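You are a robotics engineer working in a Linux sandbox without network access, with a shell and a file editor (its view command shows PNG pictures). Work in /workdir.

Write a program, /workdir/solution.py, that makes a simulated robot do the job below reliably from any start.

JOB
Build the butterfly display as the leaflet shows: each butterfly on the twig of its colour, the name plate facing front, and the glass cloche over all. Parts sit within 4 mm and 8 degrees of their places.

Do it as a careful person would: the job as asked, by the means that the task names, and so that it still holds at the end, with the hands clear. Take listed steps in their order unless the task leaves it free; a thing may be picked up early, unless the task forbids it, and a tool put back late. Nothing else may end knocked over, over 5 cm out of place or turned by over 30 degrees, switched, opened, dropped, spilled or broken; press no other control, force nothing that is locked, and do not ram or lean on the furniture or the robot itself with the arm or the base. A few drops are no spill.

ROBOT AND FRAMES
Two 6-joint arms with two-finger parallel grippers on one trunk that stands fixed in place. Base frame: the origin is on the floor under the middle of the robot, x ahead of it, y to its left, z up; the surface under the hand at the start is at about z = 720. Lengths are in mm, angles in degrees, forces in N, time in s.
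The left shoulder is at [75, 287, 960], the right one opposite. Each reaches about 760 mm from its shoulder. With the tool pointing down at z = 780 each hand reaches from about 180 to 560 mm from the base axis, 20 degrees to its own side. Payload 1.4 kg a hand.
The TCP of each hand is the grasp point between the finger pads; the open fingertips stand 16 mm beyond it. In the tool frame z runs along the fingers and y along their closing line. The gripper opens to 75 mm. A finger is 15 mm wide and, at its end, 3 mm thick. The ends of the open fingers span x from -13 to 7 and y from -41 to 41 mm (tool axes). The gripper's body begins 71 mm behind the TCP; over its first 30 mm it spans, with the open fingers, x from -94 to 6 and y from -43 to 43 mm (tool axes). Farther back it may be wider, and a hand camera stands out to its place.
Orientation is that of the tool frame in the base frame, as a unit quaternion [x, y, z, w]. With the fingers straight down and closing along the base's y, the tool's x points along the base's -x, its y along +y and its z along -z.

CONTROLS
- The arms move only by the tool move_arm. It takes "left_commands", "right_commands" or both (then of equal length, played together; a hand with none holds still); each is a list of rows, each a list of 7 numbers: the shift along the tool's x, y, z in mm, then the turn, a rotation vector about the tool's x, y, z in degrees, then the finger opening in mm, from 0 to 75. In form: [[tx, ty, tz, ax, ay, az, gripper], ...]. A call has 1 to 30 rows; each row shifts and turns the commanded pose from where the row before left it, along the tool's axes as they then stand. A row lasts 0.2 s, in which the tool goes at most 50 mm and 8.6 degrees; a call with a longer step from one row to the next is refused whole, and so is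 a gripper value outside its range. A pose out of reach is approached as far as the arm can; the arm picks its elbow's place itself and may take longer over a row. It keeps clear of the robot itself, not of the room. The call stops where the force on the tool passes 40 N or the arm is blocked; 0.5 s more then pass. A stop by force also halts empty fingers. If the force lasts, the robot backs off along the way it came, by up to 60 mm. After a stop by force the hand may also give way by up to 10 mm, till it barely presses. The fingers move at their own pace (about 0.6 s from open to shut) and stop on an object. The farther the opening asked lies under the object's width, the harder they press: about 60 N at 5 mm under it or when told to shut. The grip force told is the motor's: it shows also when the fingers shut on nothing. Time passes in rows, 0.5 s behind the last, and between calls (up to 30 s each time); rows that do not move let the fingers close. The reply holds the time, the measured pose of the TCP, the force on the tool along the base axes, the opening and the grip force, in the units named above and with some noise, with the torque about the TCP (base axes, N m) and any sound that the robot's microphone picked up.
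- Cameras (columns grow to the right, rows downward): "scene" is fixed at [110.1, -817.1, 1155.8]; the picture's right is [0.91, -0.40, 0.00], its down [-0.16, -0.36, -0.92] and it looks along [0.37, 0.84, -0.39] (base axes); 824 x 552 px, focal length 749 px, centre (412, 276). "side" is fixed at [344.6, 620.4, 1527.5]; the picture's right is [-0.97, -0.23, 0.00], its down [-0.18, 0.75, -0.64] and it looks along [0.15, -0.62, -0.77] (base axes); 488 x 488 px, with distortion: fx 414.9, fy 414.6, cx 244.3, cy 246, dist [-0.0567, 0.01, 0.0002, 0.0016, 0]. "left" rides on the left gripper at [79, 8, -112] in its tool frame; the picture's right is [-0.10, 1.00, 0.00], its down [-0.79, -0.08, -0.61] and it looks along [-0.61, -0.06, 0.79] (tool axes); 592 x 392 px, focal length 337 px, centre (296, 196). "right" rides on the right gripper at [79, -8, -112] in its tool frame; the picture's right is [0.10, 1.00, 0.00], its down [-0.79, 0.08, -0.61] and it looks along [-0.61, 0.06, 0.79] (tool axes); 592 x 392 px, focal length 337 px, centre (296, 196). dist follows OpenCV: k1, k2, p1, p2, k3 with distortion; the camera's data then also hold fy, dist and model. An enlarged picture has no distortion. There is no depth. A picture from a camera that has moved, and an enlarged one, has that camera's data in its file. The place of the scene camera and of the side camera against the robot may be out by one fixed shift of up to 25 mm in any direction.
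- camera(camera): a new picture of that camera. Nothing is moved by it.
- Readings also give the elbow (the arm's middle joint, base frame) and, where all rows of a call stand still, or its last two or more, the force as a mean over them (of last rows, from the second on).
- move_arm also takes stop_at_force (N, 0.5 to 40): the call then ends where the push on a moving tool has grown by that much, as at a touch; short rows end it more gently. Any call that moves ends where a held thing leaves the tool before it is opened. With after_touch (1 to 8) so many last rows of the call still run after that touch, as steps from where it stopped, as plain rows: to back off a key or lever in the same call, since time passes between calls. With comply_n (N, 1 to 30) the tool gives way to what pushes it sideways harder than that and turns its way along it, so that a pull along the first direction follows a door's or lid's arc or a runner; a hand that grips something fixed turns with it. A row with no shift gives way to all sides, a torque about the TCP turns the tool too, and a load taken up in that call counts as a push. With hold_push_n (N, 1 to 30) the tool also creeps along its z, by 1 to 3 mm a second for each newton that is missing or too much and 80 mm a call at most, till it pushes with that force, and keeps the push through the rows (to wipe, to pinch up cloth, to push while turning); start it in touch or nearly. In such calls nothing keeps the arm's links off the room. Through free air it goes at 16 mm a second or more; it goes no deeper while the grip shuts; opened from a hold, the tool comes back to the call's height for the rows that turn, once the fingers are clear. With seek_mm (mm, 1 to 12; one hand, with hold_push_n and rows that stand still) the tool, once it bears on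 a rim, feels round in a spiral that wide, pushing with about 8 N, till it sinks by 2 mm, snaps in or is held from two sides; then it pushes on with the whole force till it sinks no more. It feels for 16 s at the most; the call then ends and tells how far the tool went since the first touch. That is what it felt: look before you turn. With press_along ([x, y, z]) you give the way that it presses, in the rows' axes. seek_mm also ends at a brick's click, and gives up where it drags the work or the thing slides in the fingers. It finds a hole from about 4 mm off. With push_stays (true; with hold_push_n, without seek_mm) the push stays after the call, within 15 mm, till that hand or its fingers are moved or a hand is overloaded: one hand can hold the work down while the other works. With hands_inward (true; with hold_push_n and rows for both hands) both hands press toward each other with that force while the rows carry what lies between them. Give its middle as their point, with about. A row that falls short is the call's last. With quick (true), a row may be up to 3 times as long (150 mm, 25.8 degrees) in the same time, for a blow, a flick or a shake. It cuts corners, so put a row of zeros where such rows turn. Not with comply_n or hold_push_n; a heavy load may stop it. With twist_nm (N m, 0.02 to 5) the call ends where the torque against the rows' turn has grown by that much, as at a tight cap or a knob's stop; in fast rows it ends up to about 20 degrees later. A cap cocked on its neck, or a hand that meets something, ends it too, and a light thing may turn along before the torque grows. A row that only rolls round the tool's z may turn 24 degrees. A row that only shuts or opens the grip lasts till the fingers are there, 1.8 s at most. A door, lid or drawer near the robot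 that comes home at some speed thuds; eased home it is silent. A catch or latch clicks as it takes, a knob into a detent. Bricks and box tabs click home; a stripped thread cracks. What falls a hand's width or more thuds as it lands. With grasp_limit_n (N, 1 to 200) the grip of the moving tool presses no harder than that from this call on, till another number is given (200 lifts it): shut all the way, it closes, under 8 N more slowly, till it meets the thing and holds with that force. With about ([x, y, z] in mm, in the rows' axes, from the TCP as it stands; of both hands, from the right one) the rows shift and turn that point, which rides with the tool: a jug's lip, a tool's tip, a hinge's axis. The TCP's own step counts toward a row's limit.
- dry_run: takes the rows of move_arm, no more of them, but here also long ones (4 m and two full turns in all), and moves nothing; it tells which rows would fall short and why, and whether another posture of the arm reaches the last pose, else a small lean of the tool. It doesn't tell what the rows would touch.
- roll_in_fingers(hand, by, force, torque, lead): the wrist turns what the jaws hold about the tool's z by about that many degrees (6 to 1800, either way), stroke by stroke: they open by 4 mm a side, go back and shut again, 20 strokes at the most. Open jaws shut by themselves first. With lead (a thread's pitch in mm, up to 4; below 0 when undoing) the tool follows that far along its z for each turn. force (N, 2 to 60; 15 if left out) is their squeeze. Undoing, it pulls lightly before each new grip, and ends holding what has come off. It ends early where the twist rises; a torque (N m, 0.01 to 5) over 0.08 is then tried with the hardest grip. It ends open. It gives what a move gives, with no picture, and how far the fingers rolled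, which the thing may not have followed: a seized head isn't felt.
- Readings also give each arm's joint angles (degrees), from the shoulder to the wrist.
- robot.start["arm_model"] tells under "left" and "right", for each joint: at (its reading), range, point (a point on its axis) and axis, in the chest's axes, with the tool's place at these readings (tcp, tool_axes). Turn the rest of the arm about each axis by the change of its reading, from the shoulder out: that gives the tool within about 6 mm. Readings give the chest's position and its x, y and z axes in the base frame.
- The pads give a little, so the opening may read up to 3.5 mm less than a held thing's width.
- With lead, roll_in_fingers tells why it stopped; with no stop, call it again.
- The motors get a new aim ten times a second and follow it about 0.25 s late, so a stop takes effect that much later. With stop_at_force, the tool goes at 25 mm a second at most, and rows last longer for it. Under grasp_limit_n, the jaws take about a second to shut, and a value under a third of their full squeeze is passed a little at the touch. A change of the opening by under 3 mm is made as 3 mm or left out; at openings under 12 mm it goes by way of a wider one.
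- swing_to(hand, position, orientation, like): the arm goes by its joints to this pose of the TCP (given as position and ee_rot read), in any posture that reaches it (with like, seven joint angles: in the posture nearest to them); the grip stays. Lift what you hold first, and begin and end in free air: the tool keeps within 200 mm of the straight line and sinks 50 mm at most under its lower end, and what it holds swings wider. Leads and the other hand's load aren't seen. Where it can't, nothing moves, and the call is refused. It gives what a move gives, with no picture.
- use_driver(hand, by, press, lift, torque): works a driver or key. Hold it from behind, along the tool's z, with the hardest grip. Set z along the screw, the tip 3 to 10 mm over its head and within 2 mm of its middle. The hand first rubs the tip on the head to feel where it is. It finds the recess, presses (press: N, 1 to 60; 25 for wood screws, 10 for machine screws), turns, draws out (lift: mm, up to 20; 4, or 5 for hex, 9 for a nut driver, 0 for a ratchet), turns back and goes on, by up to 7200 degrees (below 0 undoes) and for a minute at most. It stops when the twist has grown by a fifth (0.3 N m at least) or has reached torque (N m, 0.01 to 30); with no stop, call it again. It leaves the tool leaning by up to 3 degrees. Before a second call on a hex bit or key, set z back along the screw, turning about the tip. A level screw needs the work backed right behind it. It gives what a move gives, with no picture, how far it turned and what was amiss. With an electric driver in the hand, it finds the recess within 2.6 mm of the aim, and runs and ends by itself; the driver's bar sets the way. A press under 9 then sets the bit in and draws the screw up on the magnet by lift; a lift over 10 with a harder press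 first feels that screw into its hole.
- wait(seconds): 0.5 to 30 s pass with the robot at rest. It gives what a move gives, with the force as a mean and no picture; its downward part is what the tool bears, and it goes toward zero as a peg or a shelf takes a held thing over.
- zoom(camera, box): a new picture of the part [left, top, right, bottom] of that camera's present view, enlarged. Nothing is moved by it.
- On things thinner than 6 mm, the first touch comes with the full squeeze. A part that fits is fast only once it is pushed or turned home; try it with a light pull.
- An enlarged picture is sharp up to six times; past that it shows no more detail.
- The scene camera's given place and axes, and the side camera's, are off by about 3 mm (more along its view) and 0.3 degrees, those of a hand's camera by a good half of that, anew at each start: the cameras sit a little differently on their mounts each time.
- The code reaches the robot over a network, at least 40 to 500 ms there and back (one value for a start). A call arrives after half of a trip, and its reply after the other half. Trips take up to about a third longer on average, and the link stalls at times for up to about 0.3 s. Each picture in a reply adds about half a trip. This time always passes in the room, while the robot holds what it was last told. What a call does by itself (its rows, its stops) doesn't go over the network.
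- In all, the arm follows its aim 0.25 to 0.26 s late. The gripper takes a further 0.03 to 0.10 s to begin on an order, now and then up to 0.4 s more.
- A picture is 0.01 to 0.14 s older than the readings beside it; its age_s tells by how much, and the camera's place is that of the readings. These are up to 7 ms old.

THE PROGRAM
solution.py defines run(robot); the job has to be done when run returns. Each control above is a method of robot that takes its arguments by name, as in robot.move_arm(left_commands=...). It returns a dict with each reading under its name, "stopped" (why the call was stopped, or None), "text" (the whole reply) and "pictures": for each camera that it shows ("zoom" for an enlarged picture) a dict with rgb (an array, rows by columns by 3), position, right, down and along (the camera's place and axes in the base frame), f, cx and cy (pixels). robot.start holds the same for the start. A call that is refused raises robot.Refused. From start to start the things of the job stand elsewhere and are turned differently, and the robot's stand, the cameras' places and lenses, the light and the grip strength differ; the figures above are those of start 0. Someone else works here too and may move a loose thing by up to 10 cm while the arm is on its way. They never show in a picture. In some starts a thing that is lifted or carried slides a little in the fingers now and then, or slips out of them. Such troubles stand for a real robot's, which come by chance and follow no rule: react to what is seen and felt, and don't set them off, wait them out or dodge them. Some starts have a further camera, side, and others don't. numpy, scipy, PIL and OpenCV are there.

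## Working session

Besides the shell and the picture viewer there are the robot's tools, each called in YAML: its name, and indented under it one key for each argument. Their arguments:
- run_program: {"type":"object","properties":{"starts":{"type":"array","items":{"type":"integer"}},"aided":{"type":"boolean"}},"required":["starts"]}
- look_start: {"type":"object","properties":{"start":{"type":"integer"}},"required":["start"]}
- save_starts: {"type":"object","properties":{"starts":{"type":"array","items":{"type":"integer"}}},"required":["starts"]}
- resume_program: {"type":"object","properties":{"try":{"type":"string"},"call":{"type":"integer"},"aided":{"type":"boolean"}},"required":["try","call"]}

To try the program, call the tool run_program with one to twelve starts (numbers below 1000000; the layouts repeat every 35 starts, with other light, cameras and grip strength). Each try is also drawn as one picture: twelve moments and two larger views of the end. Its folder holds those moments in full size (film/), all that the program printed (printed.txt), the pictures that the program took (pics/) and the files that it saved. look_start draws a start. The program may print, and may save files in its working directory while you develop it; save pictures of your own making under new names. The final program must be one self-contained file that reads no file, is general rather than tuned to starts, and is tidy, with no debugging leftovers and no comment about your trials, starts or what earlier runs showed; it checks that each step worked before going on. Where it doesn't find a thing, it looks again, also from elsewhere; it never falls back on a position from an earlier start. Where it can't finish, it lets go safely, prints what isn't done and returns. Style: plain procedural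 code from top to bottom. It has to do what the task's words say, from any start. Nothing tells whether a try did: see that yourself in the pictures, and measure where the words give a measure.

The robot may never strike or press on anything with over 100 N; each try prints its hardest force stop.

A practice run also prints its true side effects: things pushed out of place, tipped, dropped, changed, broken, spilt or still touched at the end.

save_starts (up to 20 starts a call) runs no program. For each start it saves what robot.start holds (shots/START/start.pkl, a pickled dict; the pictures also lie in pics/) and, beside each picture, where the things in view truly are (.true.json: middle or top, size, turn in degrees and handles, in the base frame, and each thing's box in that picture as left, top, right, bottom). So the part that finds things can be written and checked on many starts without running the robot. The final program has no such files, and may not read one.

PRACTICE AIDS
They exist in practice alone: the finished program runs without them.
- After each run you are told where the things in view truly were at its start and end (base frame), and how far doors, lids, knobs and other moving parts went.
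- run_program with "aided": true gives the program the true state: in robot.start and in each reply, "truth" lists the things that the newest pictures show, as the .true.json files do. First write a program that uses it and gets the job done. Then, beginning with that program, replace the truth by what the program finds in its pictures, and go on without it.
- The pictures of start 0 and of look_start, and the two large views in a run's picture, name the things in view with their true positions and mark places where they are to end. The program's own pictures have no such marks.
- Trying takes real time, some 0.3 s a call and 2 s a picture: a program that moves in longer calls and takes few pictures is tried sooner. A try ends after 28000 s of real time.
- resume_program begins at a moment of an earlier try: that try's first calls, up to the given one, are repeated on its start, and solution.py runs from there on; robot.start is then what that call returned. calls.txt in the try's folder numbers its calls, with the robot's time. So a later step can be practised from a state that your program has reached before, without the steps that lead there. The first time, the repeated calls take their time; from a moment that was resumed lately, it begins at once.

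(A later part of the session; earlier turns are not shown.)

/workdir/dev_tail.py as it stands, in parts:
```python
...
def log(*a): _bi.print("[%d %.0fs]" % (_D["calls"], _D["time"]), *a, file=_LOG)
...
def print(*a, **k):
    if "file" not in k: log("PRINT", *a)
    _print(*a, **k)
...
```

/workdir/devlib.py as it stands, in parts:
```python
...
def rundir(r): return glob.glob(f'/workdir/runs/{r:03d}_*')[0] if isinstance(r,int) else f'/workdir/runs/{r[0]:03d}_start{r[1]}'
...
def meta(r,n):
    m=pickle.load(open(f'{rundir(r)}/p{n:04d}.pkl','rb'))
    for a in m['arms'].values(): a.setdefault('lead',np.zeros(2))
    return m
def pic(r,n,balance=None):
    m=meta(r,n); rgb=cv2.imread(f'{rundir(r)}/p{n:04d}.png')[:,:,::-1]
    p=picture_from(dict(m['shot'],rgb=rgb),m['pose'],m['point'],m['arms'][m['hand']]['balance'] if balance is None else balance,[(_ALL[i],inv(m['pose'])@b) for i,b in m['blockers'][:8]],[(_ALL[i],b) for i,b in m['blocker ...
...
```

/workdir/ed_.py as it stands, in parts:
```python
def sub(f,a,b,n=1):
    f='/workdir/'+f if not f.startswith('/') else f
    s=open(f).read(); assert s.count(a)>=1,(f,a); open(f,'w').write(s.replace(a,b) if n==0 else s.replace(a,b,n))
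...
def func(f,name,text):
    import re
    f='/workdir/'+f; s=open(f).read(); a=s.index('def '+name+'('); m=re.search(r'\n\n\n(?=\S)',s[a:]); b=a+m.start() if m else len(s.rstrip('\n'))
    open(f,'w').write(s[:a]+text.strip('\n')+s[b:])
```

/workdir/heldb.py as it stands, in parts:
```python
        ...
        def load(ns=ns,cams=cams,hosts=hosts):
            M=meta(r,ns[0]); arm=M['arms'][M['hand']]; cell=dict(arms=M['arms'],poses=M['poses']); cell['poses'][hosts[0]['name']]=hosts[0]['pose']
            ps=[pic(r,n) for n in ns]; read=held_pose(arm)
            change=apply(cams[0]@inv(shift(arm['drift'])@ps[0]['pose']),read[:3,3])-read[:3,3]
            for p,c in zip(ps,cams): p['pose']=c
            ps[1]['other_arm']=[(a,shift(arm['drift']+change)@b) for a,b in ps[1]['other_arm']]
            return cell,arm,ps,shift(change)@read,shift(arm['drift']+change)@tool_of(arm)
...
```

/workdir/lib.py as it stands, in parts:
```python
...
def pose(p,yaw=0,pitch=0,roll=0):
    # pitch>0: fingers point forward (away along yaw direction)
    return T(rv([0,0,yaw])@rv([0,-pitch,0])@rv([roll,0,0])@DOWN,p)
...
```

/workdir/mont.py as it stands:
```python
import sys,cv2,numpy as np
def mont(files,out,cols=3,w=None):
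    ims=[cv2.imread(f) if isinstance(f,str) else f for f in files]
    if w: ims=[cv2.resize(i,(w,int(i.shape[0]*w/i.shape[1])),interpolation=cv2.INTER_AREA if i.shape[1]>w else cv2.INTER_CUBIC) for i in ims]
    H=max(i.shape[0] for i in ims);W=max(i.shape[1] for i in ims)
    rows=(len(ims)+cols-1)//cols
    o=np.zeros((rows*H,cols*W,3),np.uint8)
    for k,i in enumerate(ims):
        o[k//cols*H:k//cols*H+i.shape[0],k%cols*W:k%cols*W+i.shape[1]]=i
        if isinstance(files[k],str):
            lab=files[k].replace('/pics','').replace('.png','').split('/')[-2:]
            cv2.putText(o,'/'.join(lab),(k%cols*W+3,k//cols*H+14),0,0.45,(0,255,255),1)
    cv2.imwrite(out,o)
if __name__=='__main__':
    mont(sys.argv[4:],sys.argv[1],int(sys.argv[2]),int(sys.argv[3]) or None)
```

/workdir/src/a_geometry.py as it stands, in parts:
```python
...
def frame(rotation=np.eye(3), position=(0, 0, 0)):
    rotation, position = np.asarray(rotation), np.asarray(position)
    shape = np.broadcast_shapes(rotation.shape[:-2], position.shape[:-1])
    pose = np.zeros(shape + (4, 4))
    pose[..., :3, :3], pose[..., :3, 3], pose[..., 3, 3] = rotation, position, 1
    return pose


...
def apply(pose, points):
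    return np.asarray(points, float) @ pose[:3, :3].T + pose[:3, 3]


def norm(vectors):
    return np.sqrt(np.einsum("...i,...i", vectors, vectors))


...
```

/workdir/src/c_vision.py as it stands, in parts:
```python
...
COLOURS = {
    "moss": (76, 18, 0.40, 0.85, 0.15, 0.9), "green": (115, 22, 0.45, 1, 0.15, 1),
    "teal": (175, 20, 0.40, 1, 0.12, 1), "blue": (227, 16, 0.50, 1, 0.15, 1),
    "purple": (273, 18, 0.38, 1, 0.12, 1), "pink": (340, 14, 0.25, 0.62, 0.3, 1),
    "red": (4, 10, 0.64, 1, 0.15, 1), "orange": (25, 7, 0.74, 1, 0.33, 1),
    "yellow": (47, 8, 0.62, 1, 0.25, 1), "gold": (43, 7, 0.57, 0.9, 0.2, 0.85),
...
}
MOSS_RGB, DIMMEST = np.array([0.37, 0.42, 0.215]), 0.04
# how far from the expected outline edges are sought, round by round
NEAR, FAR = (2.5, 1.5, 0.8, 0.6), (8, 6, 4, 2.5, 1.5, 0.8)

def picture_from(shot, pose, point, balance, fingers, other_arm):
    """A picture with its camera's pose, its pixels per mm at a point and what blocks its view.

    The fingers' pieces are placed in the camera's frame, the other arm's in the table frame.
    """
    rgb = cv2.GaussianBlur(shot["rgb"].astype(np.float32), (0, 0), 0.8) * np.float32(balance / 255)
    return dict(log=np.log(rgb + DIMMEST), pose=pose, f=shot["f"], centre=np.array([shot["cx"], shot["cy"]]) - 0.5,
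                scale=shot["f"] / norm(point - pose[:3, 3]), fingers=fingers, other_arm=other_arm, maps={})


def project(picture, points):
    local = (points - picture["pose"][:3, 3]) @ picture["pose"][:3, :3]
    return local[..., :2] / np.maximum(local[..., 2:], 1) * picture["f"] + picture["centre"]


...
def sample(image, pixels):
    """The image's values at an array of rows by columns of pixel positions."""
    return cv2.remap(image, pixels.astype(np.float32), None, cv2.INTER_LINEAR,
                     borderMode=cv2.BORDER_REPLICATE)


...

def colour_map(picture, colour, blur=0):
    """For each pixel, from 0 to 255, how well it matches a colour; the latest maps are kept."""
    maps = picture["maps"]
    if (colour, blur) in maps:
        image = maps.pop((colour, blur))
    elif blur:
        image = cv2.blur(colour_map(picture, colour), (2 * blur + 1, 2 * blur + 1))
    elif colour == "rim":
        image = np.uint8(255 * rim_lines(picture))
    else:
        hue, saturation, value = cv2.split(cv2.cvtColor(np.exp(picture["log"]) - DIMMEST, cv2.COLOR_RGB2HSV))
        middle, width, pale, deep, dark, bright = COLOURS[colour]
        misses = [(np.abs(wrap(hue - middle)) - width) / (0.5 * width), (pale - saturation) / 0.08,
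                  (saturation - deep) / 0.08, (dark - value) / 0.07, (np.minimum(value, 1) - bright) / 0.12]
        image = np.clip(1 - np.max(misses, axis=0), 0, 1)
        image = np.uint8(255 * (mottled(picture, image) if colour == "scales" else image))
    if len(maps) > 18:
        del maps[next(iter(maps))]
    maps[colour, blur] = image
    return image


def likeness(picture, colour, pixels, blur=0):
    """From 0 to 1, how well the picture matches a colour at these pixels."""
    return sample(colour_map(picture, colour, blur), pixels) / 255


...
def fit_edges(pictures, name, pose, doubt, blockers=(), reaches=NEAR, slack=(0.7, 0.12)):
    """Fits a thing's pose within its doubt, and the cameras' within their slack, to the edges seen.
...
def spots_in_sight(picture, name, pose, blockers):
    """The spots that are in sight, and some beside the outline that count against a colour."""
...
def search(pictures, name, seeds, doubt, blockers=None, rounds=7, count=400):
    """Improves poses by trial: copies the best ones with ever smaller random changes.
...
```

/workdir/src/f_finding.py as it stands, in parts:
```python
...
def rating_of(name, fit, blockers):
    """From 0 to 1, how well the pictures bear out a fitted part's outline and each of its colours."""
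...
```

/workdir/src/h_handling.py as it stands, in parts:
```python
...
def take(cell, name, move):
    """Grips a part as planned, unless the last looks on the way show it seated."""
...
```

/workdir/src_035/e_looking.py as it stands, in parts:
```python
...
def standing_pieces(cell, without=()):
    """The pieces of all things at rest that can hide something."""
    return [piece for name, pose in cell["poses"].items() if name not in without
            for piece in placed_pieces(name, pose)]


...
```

View /workdir/v/a.png

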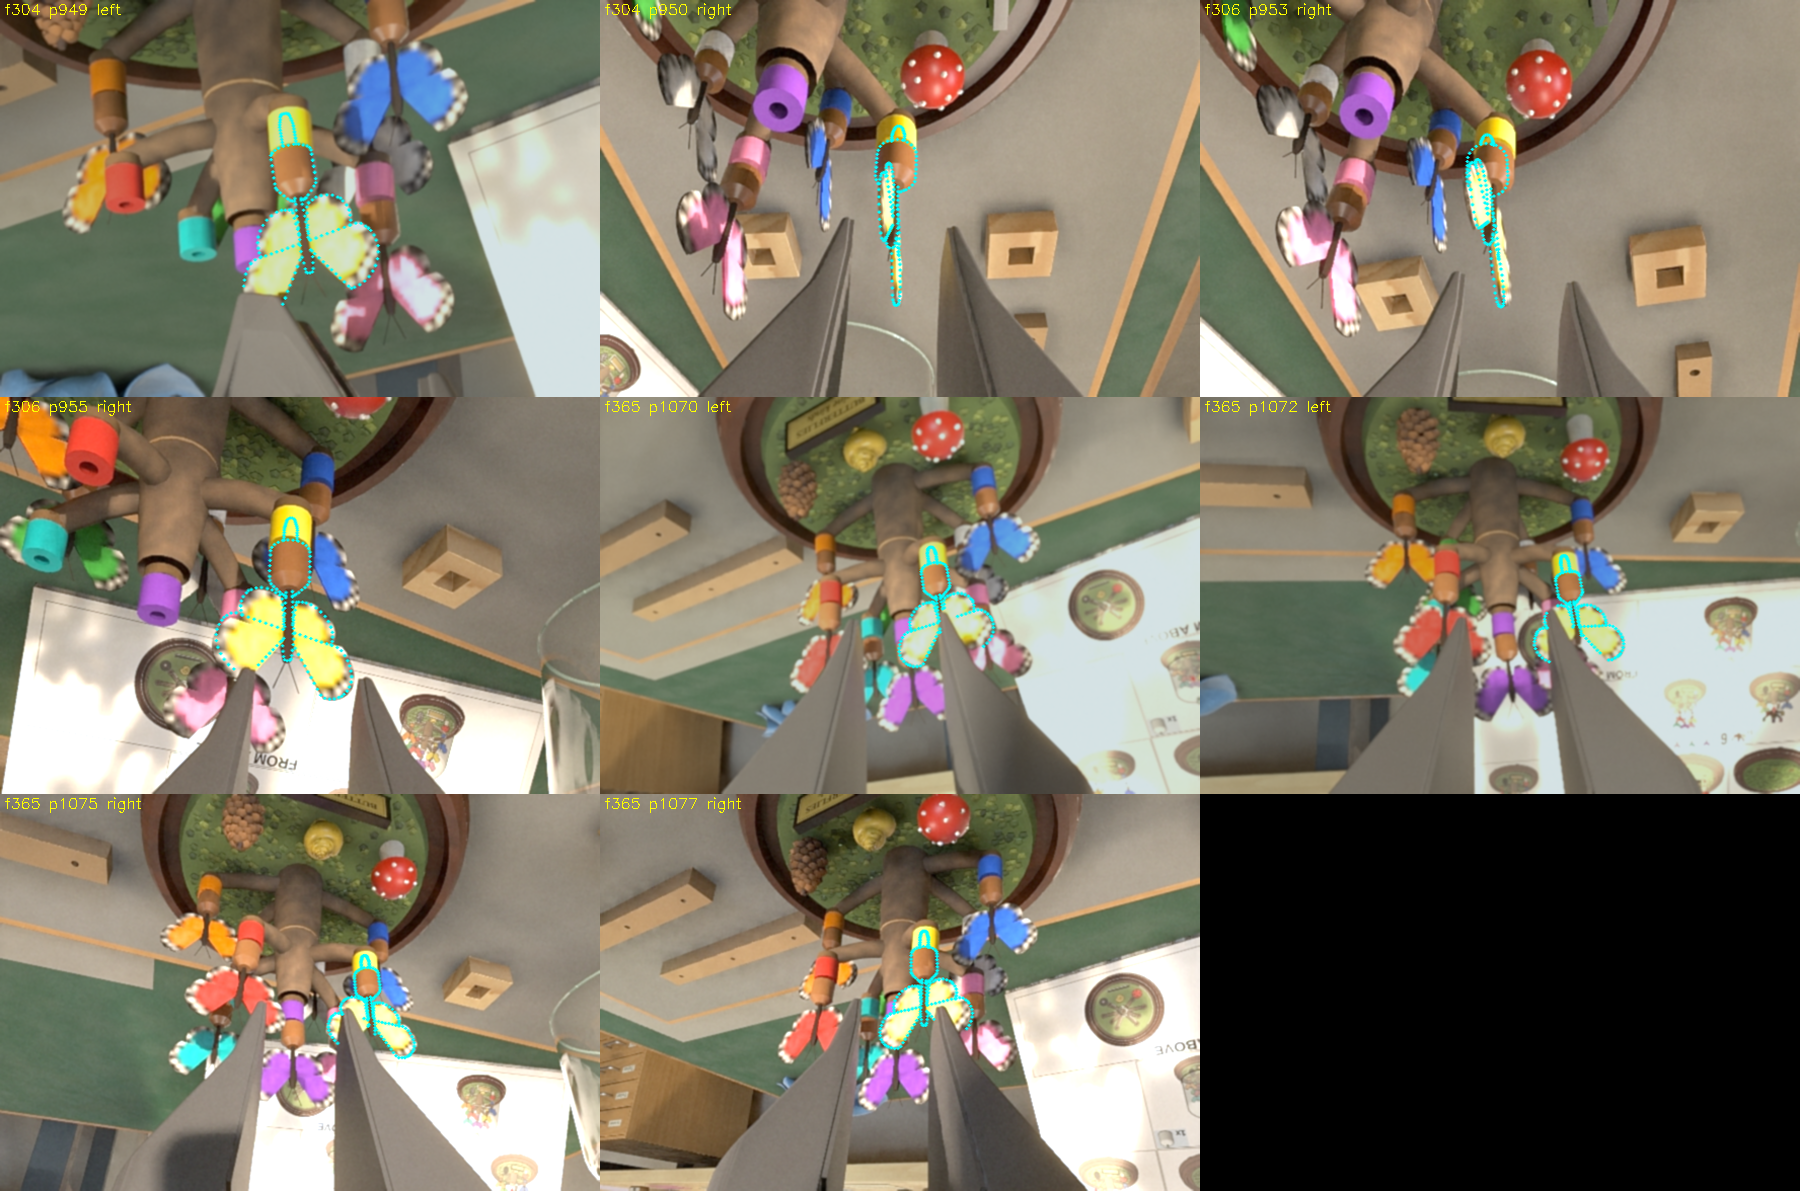

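```bash
cd /workdir && export OMP_NUM_THREADS=1 && cat > glare.py <<'E'
from devlib import *
r=(36,151); L=pickle.load(open(rundir(r)+'/log.pkl','rb'))
for k in (304,306,319,365,367,373,405):
    call,ns,bodies,cams=L['fits'][k]; pose=bodies[0]['pose']; name=bodies[0]['name']
    for n,c in zip(ns,cams):
        p=dict(pic(r,n),pose=c); m=meta(r,n); raw=cv2.imread(f'{rundir(r)}/p{n:04d}.png')[:,:,::-1]
        sp,col=spots_in_sight(p,name,pose,standing_pieces(dict(poses=m['poses']),[name]))
        out=[]
        for colour in sorted(set(col)):
            s=sp[(col==colour)&(sp[:,6]>0)]
            if not len(s): continue
            px=project(p,apply(pose,s[:,:3]))[None]
            v=sample(raw.astype('f4'),px)[0]; hsv=cv2.cvtColor(np.exp(sample(p['log'],px))-DIMMEST,cv2.COLOR_RGB2HSV)[0]
            out.append('%s n%d raw%s hsv%s like %.2f'%(colour,len(s),np.median(v,axis=0).astype(int),np.median(hsv,axis=0),likeness(p,colour,px).mean()))
        print(k,n,m['hand'][0],m['arms'][m['hand']]['balance'],' | '.join(out))
E
python3 glare.py; grep -n "butterfly\|wing" src/b_shapes.py
```

```text
304 949 l [0.79 0.86 0.87] black n15 raw[105  68  43] hsv[33.58  0.55  0.33] like 0.09 | brown n59 raw[168 105  56] hsv[25.77  0.65  0.53] like 0.28 | yellow n95 raw[254 254 166] hsv[73.96  0.34  0.85] like 0.01
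304 950 r [1.15 1.2  1.28] black n12 raw[69 46 28] hsv[29.4   0.55  0.33] like 0.24 | brown n53 raw[142  96  49] hsv[25.48  0.49  0.65] like 0.12 | yellow n89 raw[253 252 142] hsv[62.51  0.39  1.11] like 0.09
306 953 r [1.15 1.2  1.28] black n13 raw[95 83 68] hsv[33.25  0.33  0.39] like 0.07 | brown n48 raw[146  84  46] hsv[24.85  0.63  0.69] like 0.20 | yellow n92 raw[253 253 142] hsv[63.42  0.4   1.17] like 0.22
306 955 r [1.15 1.2  1.28] black n15 raw[62 38 23] hsv[26.34  0.58  0.29] like 0.36 | brown n52 raw[114  70  36] hsv[23.99  0.69  0.51] like 0.35 | yellow n98 raw[254 238  86] hsv[57.72  0.62  1.15] like 0.44
319 993 l [0.79 0.86 0.87] black n18 raw[86 55 63] hsv[290.17   0.39   0.28] like 0.32 | brown n47 raw[185 112  67] hsv[25.57  0.59  0.56] like 0.17 | purple n99 raw[225  98 246] hsv[283.28   0.61   0.84] like 0.96
319 994 r [1.15 1.2  1.28] black n22 raw[61 45 37] hsv[26.72  0.37  0.28] like 0.36 | brown n66 raw[144  83  56] hsv[23.38  0.54  0.62] like 0.13 | purple n99 raw[72 39 70] hsv[283.48   0.53   0.39] like 0.66
365 1070 l [0.79 0.86 0.87] black n6 raw[114  76  47] hsv[41.22  0.53  0.37] like 0.00 | brown n55 raw[192 118  64] hsv[25.9   0.61  0.58] like 0.24 | yellow n87 raw[254 254 198] hsv[81.69  0.22  0.85] like 0.00
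365 1072 l [0.79 0.86 0.87] black n10 raw[150 127  62] hsv[50.4   0.55  0.48] like 0.05 | brown n53 raw[178 103  55] hsv[25.24  0.66  0.55] like 0.32 | yellow n60 raw[254 254 139] hsv[70.59  0.45  0.85] like 0.00
365 1075 r [1.15 1.2  1.28] black n12 raw[77 49 27] hsv[35.62  0.61  0.39] like 0.04 | brown n55 raw[145  87  45] hsv[23.83  0.68  0.63] like 0.10 | yellow n67 raw[254 254 134] hsv[65.28  0.44  1.19] like 0.07
365 1077 r [1.15 1.2  1.28] black n14 raw[90 67 29] hsv[38.92  0.59  0.47] like 0.04 | brown n54 raw[110  67  36] hsv[24.11  0.64  0.54] like 0.31 | yellow n83 raw[254 254 139] hsv[65.22  0.42  1.19] like 0.10
367 1070 l [0.79 0.86 0.87] black n18 raw[141  78 124] hsv[290.41   0.44   0.45] like 0.09 | brown n21 raw[201 141  95] hsv[34.59  0.44  0.6 ] like 0.01 | purple n97 raw[254 117 254] hsv[289.84   0.54   0.86] like 0.92
367 1072 l [0.79 0.86 0.87] black n18 raw[103  69  83] hsv[163.5    0.24   0.35] like 0.22 | brown n53 raw[197 117  72] hsv[25.44  0.53  0.61] like 0.08 | purple n99 raw[129  63 147] hsv[280.6    0.58   0.49] like 0.92
367 1075 r [1.15 1.2  1.28] black n17 raw[66 39 44] hsv[49.3   0.42  0.33] like 0.08 | brown n52 raw[153  88  50] hsv[24.15  0.64  0.68] like 0.08 | purple n97 raw[185  83 202] hsv[282.72   0.62   1.01] like 0.94
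367 1077 r [1.15 1.2  1.28] black n19 raw[77 40 65] hsv[292.84   0.49   0.4 ] like 0.23 | brown n16 raw[125 105  80] hsv[37.74  0.31  0.59] like 0.06 | purple n99 raw[188  83 206] hsv[282.86   0.63   1.02] like 0.95
373 1079 r [1.15 1.2  1.28] black n19 raw[83 45 62] hsv[284.02   0.44   0.42] like 0.22 | brown n45 raw[132  84  45] hsv[24.24  0.67  0.61] like 0.17 | purple n99 raw[210  92 230] hsv[282.7    0.63   1.15] like 0.95
373 1081 r [1.15 1.2  1.28] black n18 raw[64 48 34] hsv[30.96  0.42  0.29] like 0.33 | brown n61 raw[139  85  51] hsv[23.98  0.56  0.61] like 0.04 | purple n98 raw[69 35 67] hsv[282.31   0.51   0.36] like 0.60
405 1357 r [1.15 1.2  1.28] black n16 raw[77 53 31] hsv[30.67  0.54  0.34] like 0.15 | brown n55 raw[139  93  45] hsv[24.36  0.7   0.62] like 0.13 | yellow n98 raw[254 254 140] hsv[65.71  0.41  1.19] like 0.09
405 1359 r [1.15 1.2  1.28] black n13 raw[85 54 31] hsv[26.37  0.56  0.4 ] like 0.01 | brown n60 raw[157  93  48] hsv[24.41  0.68  0.7 ] like 0.11 | yellow n98 raw[254 254 157] hsv[67.    0.34  1.19] like 0.04
120:def butterfly_shape(colour):
130:        for corners, half, shade, rough in ((fore, 0.35, "wing", 0.4), (hind, 0.2, "wing", 0.4),
193:    **{colour + " butterfly": butterfly_shape(colour) for colour in (*LOWER_SLEEVES, *UPPER_SLEEVES)},
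```

```bash
cd /workdir && for d in runs/03*; do n=$(find $d -maxdepth 1 -name 'p[0-9]*.png' | wc -l); echo -n "$(basename $d):$n "; done; echo; ls shots | tr '\n' ' '; df -h . | tail -1; sed -n 118,142p src/b_shapes.py; cat ed_.py
```

```text
030_start41:205 031_start41:35 032_start44:143 032_start51:426 032_start52:241 032_start54:403 032_start55:463 032_start58:262 033_start79:322 033_start86:343 033_start87:329 033_start89:314 033_start90:326 033_start93:342 034_start70:330 034_start73:348 034_start74:370 034_start77:313 034_start83:332 034_start88:396 035_start106:334 035_start110:337 035_start115:335 035_start121:274 035_start123:384 035_start74:324 036_start142:322 036_start148:326 036_start151:557 036_start152:316 036_start157:443 036_start161:330 
0 1 10 11 12 13 14 15 16 17 18 19 2 20 21 22 23 24 3 4 5 6 7 8 9 /dev/vda        252G   15G   67G  19% /


def butterfly_shape(colour):
    fore = [(1, 39.4), (1, 41.5), (12.1, 57.2), (15.5, 56.7), (18.7, 55), (21, 52.2), (22.2, 48.5),
            (21.8, 45), (20.3, 41.8), (17.8, 39.3)]
    hind = [(1, 41), (2.6, 28.5), (6.5, 27.4), (10.3, 28.3), (13.3, 30.5), (15.2, 33.7), (15.4, 37),
            (14.3, 41)]
    patch = [(2, 36), (4, 30.5), (9, 31), (16.5, 43), (17, 49), (11, 52.5), (2, 41.5)]
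    pieces = [lathe([(6, 12), (6, 21.5), (2.7, 25.5)], "brown"),
              lathe([(1.3, 0), (2, 3), (2, 12.5)], "pin", sides=12, spacing=1),
              lathe([(0.9, 25), (1.7, 43), (1.1, 48.3)], "black", sides=8, rough=0.2)]
    for side in (-1, 1):
        for corners, half, shade, rough in ((fore, 0.35, "wing", 0.4), (hind, 0.2, "wing", 0.4),
                                            (patch, 0.4, colour, np.inf)):
            corners = [(x, side * y, z) for y, z in corners for x in (-half, half)]
            pieces.append(solid(corners, shade, rough=rough))
    return shape(pieces)


def ornament_shape(pieces, *bounds):
    return shape([*pieces, lathe([(1.6, 0), (3, 3.5), (3, 9.5)], "wood", sides=16, spacing=1)], *bounds)


def whorl(first, last):
    """The snail's spiral tube between two angles from its mouth."""
def sub(f,a,b,n=1):
    f='/workdir/'+f if not f.startswith('/') else f
    s=open(f).read(); assert s.count(a)>=1,(f,a); open(f,'w').write(s.replace(a,b) if n==0 else s.replace(a,b,n))
A,B,C,D,E_,F,G,H,Z=['src/'+x+'.py' for x in 'a_geometry b_shapes c_vision d_motion e_looking f_finding g_planning h_handling z_main'.split()]
def func(f,name,text):
    import re
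    f='/workdir/'+f; s=open(f).read(); a=s.index('def '+name+'('); m=re.search(r'\n\n\n(?=\S)',s[a:]); b=a+m.start() if m else len(s.rstrip('\n'))
    open(f,'w').write(s[:a]+text.strip('\n')+s[b:])
```

```bash
cd /workdir && export OMP_NUM_THREADS=1 && cp -r src src_036b && cat > rebench.py <<'E'
# re-rates the logged matches of runs from their final poses: python3 rebench.py OUT runs...
import re
from devlib import *
import functools
res={}
for a in sys.argv[2:]:
    r=tuple(map(int,a.split('/'))); f=rundir(r)+'/log.txt'
    L=pickle.load(open(rundir(r)+'/log.pkl','rb'))
    cp=functools.lru_cache(16)(lambda n:pic(r,n)); cm=functools.lru_cache(16)(lambda n:meta(r,n))
    for l in open(f):
        p=re.search(r'match #(\d+) \[(.*?)\] (.*?) \[.* r([\d.]+) s([\d.]+)',l)
        if not p: continue
        k=int(p.group(1)); name=p.group(3)
        if name=='cloche': continue
        call,ns,bodies,cams=L['fits'][k]; pose=bodies[0]['pose']
        P=[dict(cp(n),pose=c) for n,c in zip(ns,cams)]; bl=standing_pieces(dict(poses=cm(max(ns))['poses']),[name])
        import devlib; devlib.RANDOM=np.random.default_rng(0)
        fit=fit_edges(P,name,pose,(0.5,0.5),bl,slack=(0.9,0.15))
        res[r,k]=(name,len(P),float(p.group(4)),rating_of(name,fit,bl),fit['support'],pose[:3,3].round())
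pickle.dump(res,open(sys.argv[1],'wb'))
E
(time python3 rebench.py b0a.pkl 36/151 36/142 36/148 35/121 35/123 34/70 33/79 33/86) 2>&1 | grep real &
(time python3 rebench.py b0b.pkl 36/152 36/157 36/161 35/106 35/110 35/115 34/73 34/88) 2>&1 | grep real; wait
```

```text
real	0m55.065s
real	1m1.846s
```

```bash
cd /workdir && export OMP_NUM_THREADS=1 && cat > e1.py <<'E'
from ed_ import *
sub(C,'''scale=shot["f"] / norm(point - pose[:3, 3]), fingers=fingers, other_arm=other_arm, maps={})''',
'''scale=shot["f"] / norm(point - pose[:3, 3]), white=balance, fingers=fingers, other_arm=other_arm,
                maps={})''')
sub(C,'''def colour_map(picture''','''def without_glare(picture, colour):
    """The picture's colours, with overexposed channels raised to what they would be on a thing of this colour."""
    rgb, (hue, _, pale, deep, _, _) = np.exp(picture["log"]) - DIMMEST, COLOURS[colour]
    shade = cv2.cvtColor(np.float32([[(hue, (pale + deep) / 2, 1)]]), cv2.COLOR_HSV2RGB)[0, 0]
    clipped = rgb > np.float32(0.96 * picture["white"])
    rows = clipped.any(axis=2)
    light = np.minimum(rgb[rows, shade.argmin()] / shade.min(), np.take(MOST_GLARE, clipped[rows].sum(axis=1)))
    rgb[rows] = np.maximum(rgb[rows], clipped[rows] * np.outer(light, shade))
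    return rgb


def colour_map(picture''')
sub(C,'''cv2.cvtColor(np.exp(picture["log"]) - DIMMEST, cv2.COLOR_RGB2HSV))''','''cv2.cvtColor(without_glare(picture, colour), cv2.COLOR_RGB2HSV))''')
sub(C,'''(dark - value) / 0.07, (np.minimum(value, 1) - bright) / 0.12]''','''(dark - value) / 0.07,
                  np.minimum((np.minimum(value, 1) - bright) / 0.12, 0.55 if colour in SUNLIT else 1)]''')
sub(C,'''# how far from the expected''','''# how bright a pixel with none to three overexposed channels may truly be; colours that still count when too bright
MOST_GLARE, SUNLIT = (0, 1.4, 2.4, 0), ("brown", "gold")
# how far from the expected''')
E
python3 e1.py
cat > cmpb.py <<'E'
import pickle,sys,numpy as np,collections
def ld(t):
    d={}
    for x in 'ab': d.update(pickle.load(open(t+x+'.pkl','rb')))
    return d
a,b=ld(sys.argv[1]),ld(sys.argv[2]); th=float(sys.argv[3]) if len(sys.argv)>3 else 0.08
by=collections.defaultdict(list)
for k in a:
    d=b[k][3]-a[k][3]; by[a[k][0].split()[-1],a[k][3]>0.55].append(d)
    if abs(d)>th and max(a[k][3],b[k][3])>0.36: print(k,a[k][0],a[k][1],'%.2f > %.2f s%.2f'%(a[k][3],b[k][3],b[k][4]),a[k][5])
for k in sorted(by): print(k,len(by[k]),np.percentile(by[k],[1,50,99]).round(3))
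E
(time python3 rebench.py b1a.pkl 36/151 36/142 36/148 35/121 35/123 34/70 33/79 33/86) 2>&1 | tail -4 | grep -v "^user\|^sys" &
(time python3 rebench.py b1b.pkl 36/152 36/157 36/161 35/106 35/110 35/115 34/73 34/88) 2>&1 | grep real; wait; python3 cmpb.py b0 b1
```

```text
real	1m23.315s
real	1m33.338s
((36, 151), 215) orange butterfly 2 0.44 > 0.65 s0.65 [  4. -51.  21.]
((36, 151), 232) upper branch 2 0.68 > 0.80 s0.81 [127. 188. -35.]
((36, 151), 285) pink butterfly 2 0.38 > 0.59 s0.59 [23. 34. 76.]
((36, 151), 304) yellow butterfly 2 0.27 > 0.63 s0.68 [-25.  30.  76.]
((36, 151), 306) yellow butterfly 2 0.46 > 0.68 s0.69 [-22.  31.  75.]
((36, 151), 319) purple butterfly 2 0.41 > 0.57 s0.63 [ 3.  0. 95.]
((36, 151), 332) teal butterfly 2 0.48 > 0.59 s0.57 [ 23. -34.  75.]
((36, 151), 345) red butterfly 2 0.44 > 0.57 s0.56 [-24. -29.  75.]
((36, 151), 365) yellow butterfly 4 0.22 > 0.59 s0.59 [-23.  29.  75.]
((36, 151), 367) purple butterfly 4 0.38 > 0.53 s0.51 [ 3. -0. 95.]
((36, 151), 371) red butterfly 4 0.41 > 0.59 s0.57 [-23. -30.  75.]
((36, 151), 373) purple butterfly 2 0.46 > 0.59 s0.64 [ 4. -1. 94.]
((36, 151), 405) yellow butterfly 2 0.26 > 0.61 s0.66 [-23.  30.  75.]
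((36, 157), 39) snail 3 0.44 > 0.57 s0.55 [-26. 209. -39.]
((36, 157), 40) snail 3 0.55 > 0.71 s0.83 [-25. 209. -38.]
((36, 157), 43) snail 3 0.40 > 0.49 s0.45 [-31. 196. -26.]
((36, 157), 45) snail 3 0.32 > 0.44 s0.35 [-14. 192. -25.]
((36, 157), 46) snail 3 0.33 > 0.41 s0.34 [ -3. 203. -27.]
((36, 157), 47) snail 3 0.38 > 0.48 s0.42 [ -3. 212. -27.]
((36, 157), 53) snail 3 0.42 > 0.52 s0.49 [-32. 191. -23.]
((36, 157), 54) snail 3 0.49 > 0.69 s0.73 [-26. 207. -36.]
((36, 157), 55) snail 3 0.53 > 0.74 s0.85 [-25. 208. -36.]
((36, 157), 56) snail 3 0.39 > 0.48 s0.46 [-40. 202. -24.]
((36, 157), 57) snail 3 0.42 > 0.52 s0.48 [-39. 198. -20.]
((36, 157), 58) snail 3 0.40 > 0.51 s0.45 [-32. 190. -21.]
((36, 157), 59) snail 3 0.30 > 0.45 s0.36 [-24. 188. -20.]
((36, 157), 60) snail 3 0.28 > 0.41 s0.33 [-13. 191. -20.]
((36, 157), 61) snail 3 0.30 > 0.51 s0.43 [ -6. 200. -21.]
((36, 157), 62) snail 3 0.36 > 0.52 s0.44 [ -4. 208. -22.]
((36, 157), 63) snail 3 0.42 > 0.54 s0.47 [ -5. 218. -21.]
((36, 157), 64) snail 3 0.36 > 0.45 s0.41 [-15. 223. -20.]
((36, 157), 66) snail 3 0.39 > 0.48 s0.36 [-32. 224. -21.]
((36, 157), 68) snail 3 0.52 > 0.71 s0.79 [-25. 208. -37.]
((36, 157), 69) snail 3 0.54 > 0.73 s0.86 [-25. 208. -37.]
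((36, 157), 70) snail 3 0.53 > 0.72 s0.85 [-25. 208. -37.]
((36, 157), 74) snail 3 0.35 > 0.49 s0.39 [-26. 189. -21.]
((36, 157), 75) snail 3 0.33 > 0.49 s0.41 [-16. 191. -19.]
((36, 157), 76) snail 3 0.31 > 0.53 s0.47 [ -6. 200. -22.]
((36, 157), 77) snail 3 0.39 > 0.51 s0.44 [ -3. 211. -22.]
((36, 157), 78) snail 3 0.38 > 0.51 s0.46 [ -6. 217. -19.]
((36, 157), 79) snail 3 0.33 > 0.48 s0.43 [-13. 224. -21.]
((36, 157), 80) snail 3 0.37 > 0.48 s0.38 [-23. 227. -21.]
((36, 157), 81) snail 3 0.38 > 0.49 s0.39 [-34. 223. -24.]
((36, 157), 83) snail 3 0.36 > 0.46 s0.34 [-31. 191. -26.]
((36, 157), 84) snail 3 0.40 > 0.48 s0.40 [-34. 202. -20.]
((36, 157), 85) snail 3 0.48 > 0.64 s0.70 [-23. 210. -41.]
((36, 157), 86) snail 3 0.37 > 0.49 s0.42 [-37. 207. -30.]
((36, 157), 90) snail 3 0.28 > 0.37 s0.30 [-12. 195. -30.]
((36, 157), 91) snail 3 0.29 > 0.41 s0.34 [ -2. 201. -30.]
((36, 157), 92) snail 3 0.37 > 0.47 s0.40 [  1. 212. -27.]
((36, 157), 93) snail 3 0.39 > 0.48 s0.43 [ -3. 220. -29.]
((36, 157), 94) snail 3 0.35 > 0.48 s0.44 [-11. 227. -30.]
((36, 157), 95) snail 3 0.39 > 0.48 s0.39 [-20. 229. -28.]
((36, 157), 96) snail 3 0.40 > 0.49 s0.40 [-28. 227. -29.]
((36, 157), 97) snail 3 0.30 > 0.40 s0.29 [-36. 221. -27.]
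((36, 157), 98) snail 3 0.36 > 0.46 s0.39 [-32. 197. -31.]
((36, 157), 100) snail 3 0.38 > 0.47 s0.38 [-21. 210. -44.]
((36, 157), 107) snail 3 0.35 > 0.47 s0.43 [ -1. 212. -29.]
((36, 157), 109) snail 3 0.31 > 0.43 s0.33 [ -9. 228. -25.]
((36, 157), 112) snail 3 0.31 > 0.41 s0.30 [-34. 222. -28.]
((36, 157), 113) snail 3 0.52 > 0.72 s0.82 [-25. 208. -37.]
((36, 157), 114) snail 3 0.52 > 0.71 s0.82 [-25. 208. -36.]
((36, 157), 115) snail 3 0.52 > 0.72 s0.84 [-25. 208. -36.]
((36, 157), 117) snail 3 0.38 > 0.48 s0.45 [-41. 200. -19.]
((36, 157), 118) snail 3 0.40 > 0.51 s0.41 [-32. 192. -23.]
((36, 157), 119) snail 3 0.36 > 0.50 s0.43 [-25. 190. -23.]
((36, 157), 120) snail 3 0.31 > 0.45 s0.43 [-16. 192. -19.]
((36, 157), 121) snail 3 0.33 > 0.44 s0.34 [ -7. 199. -18.]
((36, 157), 122) snail 3 0.36 > 0.49 s0.42 [ -3. 210. -22.]
((36, 157), 123) snail 3 0.41 > 0.53 s0.47 [ -6. 216. -20.]
((36, 157), 124) snail 3 0.38 > 0.48 s0.45 [-16. 225. -22.]
((36, 157), 125) snail 3 0.40 > 0.50 s0.44 [-23. 227. -19.]
((36, 157), 128) snail 3 0.29 > 0.37 s0.31 [-31. 200. -30.]
((36, 157), 129) snail 3 0.52 > 0.72 s0.80 [-24. 208. -37.]
((36, 157), 130) snail 3 0.48 > 0.63 s0.71 [-24. 210. -38.]
((36, 157), 131) snail 3 0.38 > 0.50 s0.49 [-40. 206. -25.]
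((36, 157), 132) snail 3 0.41 > 0.53 s0.46 [-39. 201. -25.]
((36, 157), 133) snail 3 0.39 > 0.49 s0.40 [-35. 194. -23.]
((36, 157), 134) snail 3 0.31 > 0.46 s0.37 [-23. 191. -22.]
((36, 157), 135) snail 3 0.36 > 0.51 s0.40 [-14. 194. -26.]
((36, 157), 136) snail 3 0.34 > 0.56 s0.52 [ -8. 199. -22.]
((36, 157), 137) snail 3 0.35 > 0.51 s0.48 [ -2. 211. -24.]
((36, 157), 138) snail 3 0.31 > 0.48 s0.43 [ -5. 219. -22.]
((36, 157), 139) snail 3 0.31 > 0.44 s0.41 [-12. 228. -23.]
((36, 157), 140) snail 3 0.33 > 0.47 s0.39 [-22. 228. -25.]
((36, 157), 141) snail 3 0.34 > 0.48 s0.40 [-32. 225. -25.]
((36, 157), 142) snail 3 0.31 > 0.42 s0.32 [-40. 220. -22.]
((36, 157), 143) snail 3 0.40 > 0.48 s0.39 [-31. 190. -25.]
((36, 157), 145) snail 3 0.53 > 0.70 s0.81 [-25. 209. -38.]
((36, 157), 148) snail 3 0.43 > 0.52 s0.49 [-31. 196. -25.]
((36, 157), 149) snail 3 0.38 > 0.48 s0.40 [-21. 191. -26.]
((36, 157), 150) snail 3 0.32 > 0.44 s0.36 [-13. 194. -27.]
((36, 157), 151) snail 3 0.27 > 0.42 s0.32 [ -5. 202. -25.]
((36, 157), 152) snail 3 0.34 > 0.45 s0.43 [ -3. 212. -28.]
((36, 157), 153) snail 3 0.39 > 0.49 s0.40 [ -4. 220. -25.]
((36, 157), 158) snail 3 0.53 > 0.74 s0.87 [-24. 208. -38.]
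((36, 157), 159) snail 3 0.33 > 0.46 s0.39 [-20. 194. -41.]
((36, 157), 160) snail 3 0.44 > 0.61 s0.59 [-21. 209. -42.]
((36, 157), 162) snail 3 0.38 > 0.53 s0.45 [-35. 198. -27.]
((36, 157), 163) snail 3 0.31 > 0.41 s0.35 [-26. 190. -31.]
((36, 157), 164) snail 3 0.31 > 0.44 s0.35 [-17. 188. -31.]
((36, 157), 165) snail 3 0.31 > 0.42 s0.34 [ -9. 189. -31.]
((36, 157), 166) snail 3 0.33 > 0.45 s0.37 [ -1. 199. -27.]
((36, 157), 167) snail 3 0.35 > 0.49 s0.42 [  2. 208. -28.]
((36, 157), 168) snail 3 0.29 > 0.43 s0.40 [ -2. 216. -28.]
((36, 157), 171) snail 3 0.33 > 0.42 s0.34 [-24. 225. -33.]
((36, 157), 173) snail 3 0.54 > 0.73 s0.84 [-24. 209. -37.]
((36, 157), 174) snail 3 0.54 > 0.74 s0.85 [-24. 209. -37.]
((36, 157), 175) snail 3 0.54 > 0.73 s0.84 [-24. 208. -37.]
((36, 157), 178) snail 3 0.39 > 0.47 s0.42 [-33. 193. -19.]
((36, 157), 179) snail 3 0.36 > 0.47 s0.39 [-23. 190. -21.]
((36, 157), 180) snail 3 0.32 > 0.45 s0.35 [-15. 192. -22.]
((36, 157), 181) snail 3 0.36 > 0.53 s0.47 [ -7. 198. -21.]
((36, 157), 182) snail 3 0.38 > 0.51 s0.44 [ -2. 211. -21.]
((36, 157), 183) snail 3 0.39 > 0.50 s0.43 [ -6. 219. -20.]
((36, 157), 184) snail 3 0.34 > 0.48 s0.43 [-12. 225. -21.]
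((36, 157), 186) snail 3 0.34 > 0.45 s0.35 [-32. 226. -21.]
((36, 157), 218) snail 3 0.55 > 0.74 s0.86 [-24. 209. -38.]
((36, 157), 219) snail 3 0.39 > 0.51 s0.52 [-14. 224. -28.]
((36, 157), 220) snail 3 0.54 > 0.74 s0.86 [-24. 209. -38.]
((36, 157), 221) snail 3 0.41 > 0.50 s0.44 [-40. 209. -25.]
((36, 157), 222) snail 3 0.40 > 0.48 s0.47 [-35. 200. -29.]
((36, 157), 224) snail 3 0.32 > 0.44 s0.33 [-26. 191. -23.]
((36, 157), 225) snail 3 0.36 > 0.48 s0.41 [-13. 193. -24.]
((36, 157), 226) snail 3 0.33 > 0.49 s0.45 [ -6. 202. -23.]
((36, 157), 227) snail 3 0.41 > 0.54 s0.47 [ -3. 213. -21.]
((36, 157), 228) snail 3 0.42 > 0.54 s0.49 [ -6. 220. -25.]
((36, 157), 229) snail 3 0.40 > 0.50 s0.47 [-12. 226. -27.]
((36, 157), 231) snail 3 0.39 > 0.49 s0.42 [-30. 227. -25.]
((36, 157), 233) snail 3 0.51 > 0.75 s0.83 [-24. 209. -37.]
((36, 157), 234) snail 3 0.51 > 0.75 s0.83 [-24. 209. -37.]
((36, 157), 235) snail 3 0.50 > 0.76 s0.85 [-24. 209. -38.]
((36, 157), 237) snail 3 0.43 > 0.53 s0.48 [-36. 198. -25.]
((36, 157), 238) snail 3 0.36 > 0.56 s0.44 [-32. 193. -24.]
((36, 157), 239) snail 3 0.34 > 0.53 s0.45 [-21. 190. -22.]
((36, 157), 240) snail 3 0.34 > 0.53 s0.47 [-14. 193. -23.]
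((36, 157), 241) snail 3 0.36 > 0.55 s0.47 [ -7. 198. -20.]
((36, 157), 242) snail 3 0.33 > 0.52 s0.44 [ -1. 209. -22.]
((36, 157), 243) snail 3 0.34 > 0.52 s0.46 [ -6. 220. -23.]
((36, 157), 244) snail 3 0.31 > 0.53 s0.49 [-11. 226. -20.]
((36, 157), 245) snail 3 0.36 > 0.51 s0.46 [-22. 228. -23.]
((36, 157), 246) snail 3 0.33 > 0.45 s0.34 [-32. 224. -24.]
((36, 157), 247) snail 3 0.33 > 0.45 s0.34 [-37. 219. -23.]
((36, 157), 248) snail 3 0.51 > 0.76 s0.86 [-24. 209. -38.]
((36, 157), 249) snail 3 0.48 > 0.70 s0.71 [-24. 209. -39.]
((36, 157), 250) snail 3 0.51 > 0.77 s0.87 [-24. 209. -38.]
((36, 157), 251) snail 3 0.37 > 0.52 s0.45 [-39. 209. -26.]
((36, 157), 252) snail 3 0.41 > 0.51 s0.50 [-37. 202. -26.]
((36, 157), 253) snail 3 0.40 > 0.51 s0.44 [-33. 194. -20.]
((36, 157), 254) snail 3 0.32 > 0.46 s0.35 [-21. 190. -27.]
((36, 157), 255) snail 3 0.33 > 0.52 s0.44 [-12. 193. -23.]
((36, 157), 256) snail 3 0.31 > 0.49 s0.43 [ -4. 203. -23.]
((36, 157), 257) snail 3 0.35 > 0.52 s0.45 [ -2. 208. -25.]
((36, 157), 258) snail 3 0.37 > 0.55 s0.48 [ -4. 218. -23.]
((36, 157), 259) snail 3 0.35 > 0.46 s0.39 [-14. 227. -26.]
((36, 157), 260) snail 3 0.38 > 0.48 s0.43 [-21. 228. -24.]
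((36, 157), 261) snail 3 0.39 > 0.49 s0.43 [-29. 226. -26.]
((36, 157), 272) snail 3 0.58 > 0.67 s0.68 [175. 214. -36.]
((36, 157), 294) snail 3 0.51 > 0.76 s0.87 [-24. 208. -38.]
((36, 157), 296) snail 3 0.35 > 0.49 s0.42 [-21. 208. -42.]
((36, 157), 297) snail 3 0.31 > 0.43 s0.32 [-38. 205. -28.]
((36, 157), 299) snail 3 0.28 > 0.40 s0.31 [-28. 188. -30.]
((36, 157), 300) snail 3 0.33 > 0.45 s0.36 [-18. 186. -31.]
((36, 157), 301) snail 3 0.31 > 0.43 s0.34 [ -8. 188. -30.]
((36, 157), 302) snail 3 0.32 > 0.44 s0.39 [ -4. 196. -28.]
((36, 157), 303) snail 3 0.34 > 0.44 s0.37 [  2. 209. -28.]
((36, 157), 304) snail 3 0.27 > 0.46 s0.41 [ -3. 216. -29.]
((36, 157), 306) snail 3 0.31 > 0.39 s0.29 [-19. 227. -31.]
((36, 157), 307) snail 3 0.34 > 0.46 s0.36 [-27. 225. -32.]
((36, 157), 309) snail 3 0.43 > 0.51 s0.46 [-38. 200. -21.]
((36, 157), 310) snail 3 0.52 > 0.76 s0.85 [-24. 209. -37.]
((36, 157), 311) snail 3 0.50 > 0.75 s0.86 [-24. 209. -37.]
((36, 157), 312) snail 3 0.36 > 0.46 s0.45 [-39. 208. -25.]
((36, 157), 313) snail 3 0.41 > 0.51 s0.49 [-36. 198. -25.]
((36, 157), 314) snail 3 0.41 > 0.52 s0.44 [-32. 193. -19.]
((36, 157), 315) snail 3 0.32 > 0.52 s0.42 [-25. 189. -21.]
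((36, 157), 316) snail 3 0.33 > 0.50 s0.42 [-14. 192. -19.]
((36, 157), 317) snail 3 0.34 > 0.55 s0.47 [ -7. 198. -20.]
((36, 157), 318) snail 3 0.36 > 0.51 s0.44 [ -2. 210. -23.]
((36, 157), 319) snail 3 0.38 > 0.50 s0.43 [ -5. 218. -20.]
((36, 157), 320) snail 3 0.35 > 0.51 s0.46 [-12. 224. -22.]
((36, 157), 321) snail 3 0.38 > 0.51 s0.43 [-23. 227. -21.]
((36, 157), 322) snail 3 0.38 > 0.50 s0.44 [-30. 225. -20.]
((36, 157), 323) snail 3 0.33 > 0.47 s0.36 [-39. 218. -21.]
((36, 157), 324) snail 3 0.55 > 0.74 s0.89 [-24. 209. -37.]
((36, 157), 325) snail 3 0.56 > 0.74 s0.86 [-24. 208. -37.]
((36, 157), 326) snail 3 0.55 > 0.74 s0.86 [-24. 208. -37.]
((36, 157), 327) snail 3 0.40 > 0.50 s0.49 [-40. 209. -24.]
((36, 157), 328) snail 3 0.46 > 0.55 s0.52 [-39. 200. -21.]
((36, 157), 329) snail 3 0.37 > 0.49 s0.36 [-31. 192. -23.]
((36, 157), 330) snail 3 0.35 > 0.50 s0.43 [-21. 190. -22.]
((36, 157), 331) snail 3 0.37 > 0.50 s0.45 [-14. 193. -21.]
((36, 157), 332) snail 3 0.38 > 0.59 s0.55 [ -6. 199. -19.]
((36, 157), 333) snail 3 0.39 > 0.50 s0.45 [ -1. 210. -23.]
((36, 157), 334) snail 3 0.35 > 0.49 s0.42 [ -4. 219. -21.]
((36, 157), 335) snail 3 0.32 > 0.49 s0.46 [-11. 225. -21.]
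((36, 157), 336) snail 3 0.39 > 0.50 s0.41 [-24. 228. -24.]
((36, 157), 337) snail 3 0.37 > 0.49 s0.40 [-32. 224. -25.]
((36, 157), 338) snail 3 0.36 > 0.44 s0.32 [-40. 217. -19.]
((36, 157), 340) snail 1 0.66 > 0.76 s0.83 [-24. 208. -38.]
((36, 157), 341) snail 1 0.69 > 0.78 s0.80 [-25. 209. -37.]
('branch', np.False_) 2 [0. 0. 0.]
('branch', np.True_) 138 [-0.008  0.     0.033]
('butterfly', np.False_) 294 [-0.014  0.     0.231]
('butterfly', np.True_) 676 [-0.024  0.     0.007]
('cone', np.True_) 111 [0. 0. 0.]
('plate', np.False_) 57 [0. 0. 0.]
('plate', np.True_) 100 [0. 0. 0.]
('snail', np.False_) 350 [-0.009  0.087  0.251]
('snail', np.True_) 316 [-0.018  0.     0.08 ]
('toadstool', np.False_) 10 [0. 0. 0.]
('toadstool', np.True_) 126 [-0.     0.     0.034]
```

```bash
cd /workdir && export OMP_NUM_THREADS=1 && cat > e1.py <<'E'
from ed_ import *
func(C,'picture_from','''
def picture_from(shot, pose, point, balance, fingers, other_arm):
    """A picture with its camera's pose, its pixels per mm at a point, its glare and what blocks its view.

    The fingers' pieces are placed in the camera's frame, the other arm's in the table frame.
    """
    rgb = cv2.GaussianBlur(shot["rgb"].astype(np.float32), (0, 0), 0.8)
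    glare = np.nonzero(rgb.max(axis=2) > OVEREXPOSED)
    return dict(log=np.log(rgb * np.float32(balance / 255) + DIMMEST), glare=glare, clipped=rgb[glare] > OVEREXPOSED,
                pose=pose, f=shot["f"], centre=np.array([shot["cx"], shot["cy"]]) - 0.5,
                scale=shot["f"] / norm(point - pose[:3, 3]), fingers=fingers, other_arm=other_arm, maps={})
''')
func(C,'without_glare','''
def without_glare(picture, colour):
    """The picture's colours, with overexposed channels raised to what they would be on a thing of this colour."""
    rgb, glare, clipped = np.exp(picture["log"]) - DIMMEST, picture["glare"], picture["clipped"]
    hue, _, pale, deep, _, _ = COLOURS[colour]
    shade = cv2.cvtColor(np.float32([[(hue, (pale + deep) / 2, 1)]]), cv2.COLOR_HSV2RGB)[0, 0]
    light = np.minimum(rgb[glare][:, shade.argmin()] / shade.min(), np.take(MOST_GLARE, clipped.sum(axis=1)))
    rgb[glare] = np.maximum(rgb[glare], clipped * np.outer(light, shade))
    return rgb
''')
sub(C,'MOSS_RGB, DIMMEST = np.array([0.37, 0.42, 0.215]), 0.04','MOSS_RGB, DIMMEST, OVEREXPOSED = np.array([0.37, 0.42, 0.215]), 0.04, 245')
E
python3 e1.py; grep -n "picture_from" dev_*.py dry.py
```

```text
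(no output)
```

save_starts:
  starts: [175,176,177,178,179,180,181,182,183,184,185,186,187,188,189,190,191,192,193,194]

```text
shots/175: start.pkl, pics/000_scene.true.json, pics/000_right.true.json, pics/000_left.true.json, pics/000_side.true.json
shots/176: start.pkl, pics/000_scene.true.json, pics/000_right.true.json, pics/000_left.true.json, pics/000_side.true.json
shots/177: start.pkl, pics/000_scene.true.json, pics/000_right.true.json, pics/000_left.true.json, pics/000_side.true.json
shots/178: start.pkl, pics/000_scene.true.json, pics/000_right.true.json, pics/000_left.true.json, pics/000_side.true.json
shots/179: start.pkl, pics/000_scene.true.json, pics/000_right.true.json, pics/000_left.true.json, pics/000_side.true.json
shots/180: start.pkl, pics/000_scene.true.json, pics/000_right.true.json, pics/000_left.true.json, pics/000_side.true.json
shots/181: start.pkl, pics/000_scene.true.json, pics/000_right.true.json, pics/000_left.true.json, pics/000_side.true.json
shots/182: start.pkl, pics/000_scene.true.json, pics/000_right.true.json, pics/000_left.true.json, pics/000_side.true.json
shots/183: start.pkl, pics/000_scene.true.json, pics/000_right.true.json, pics/000_left.true.json, pics/000_side.true.json
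shots/184: start.pkl, pics/000_scene.true.json, pics/000_right.true.json, pics/000_left.true.json, pics/000_side.true.json
shots/185: start.pkl, pics/000_scene.true.json, pics/000_right.true.json, pics/000_left.true.json, pics/000_side.true.json
shots/186: start.pkl, pics/000_scene.true.json, pics/000_right.true.json, pics/000_left.true.json, pics/000_side.true.json
shots/187: start.pkl, pics/000_scene.true.json, pics/000_right.true.json, pics/000_left.true.json, pics/000_side.true.json
shots/188: start.pkl, pics/000_scene.true.json, pics/000_right.true.json, pics/000_left.true.json, pics/000_side.true.json
shots/189: start.pkl, pics/000_scene.true.json, pics/000_right.true.json, pics/000_left.true.json, pics/000_side.true.json
shots/190: start.pkl, pics/000_scene.true.json, pics/000_right.true.json, pics/000_left.true.json, pics/000_side.true.json
shots/191: start.pkl, pics/000_scene.true.json, pics/000_right.true.json, pics/000_left.true.json, pics/000_side.true.json
shots/192: start.pkl, pics/000_scene.true.json, pics/000_right.true.json, pics/000_left.true.json, pics/000_side.true.json
shots/193: start.pkl, pics/000_scene.true.json, pics/000_right.true.json, pics/000_left.true.json, pics/000_side.true.json
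shots/194: start.pkl, pics/000_scene.true.json, pics/000_right.true.json, pics/000_left.true.json, pics/000_side.true.json
```

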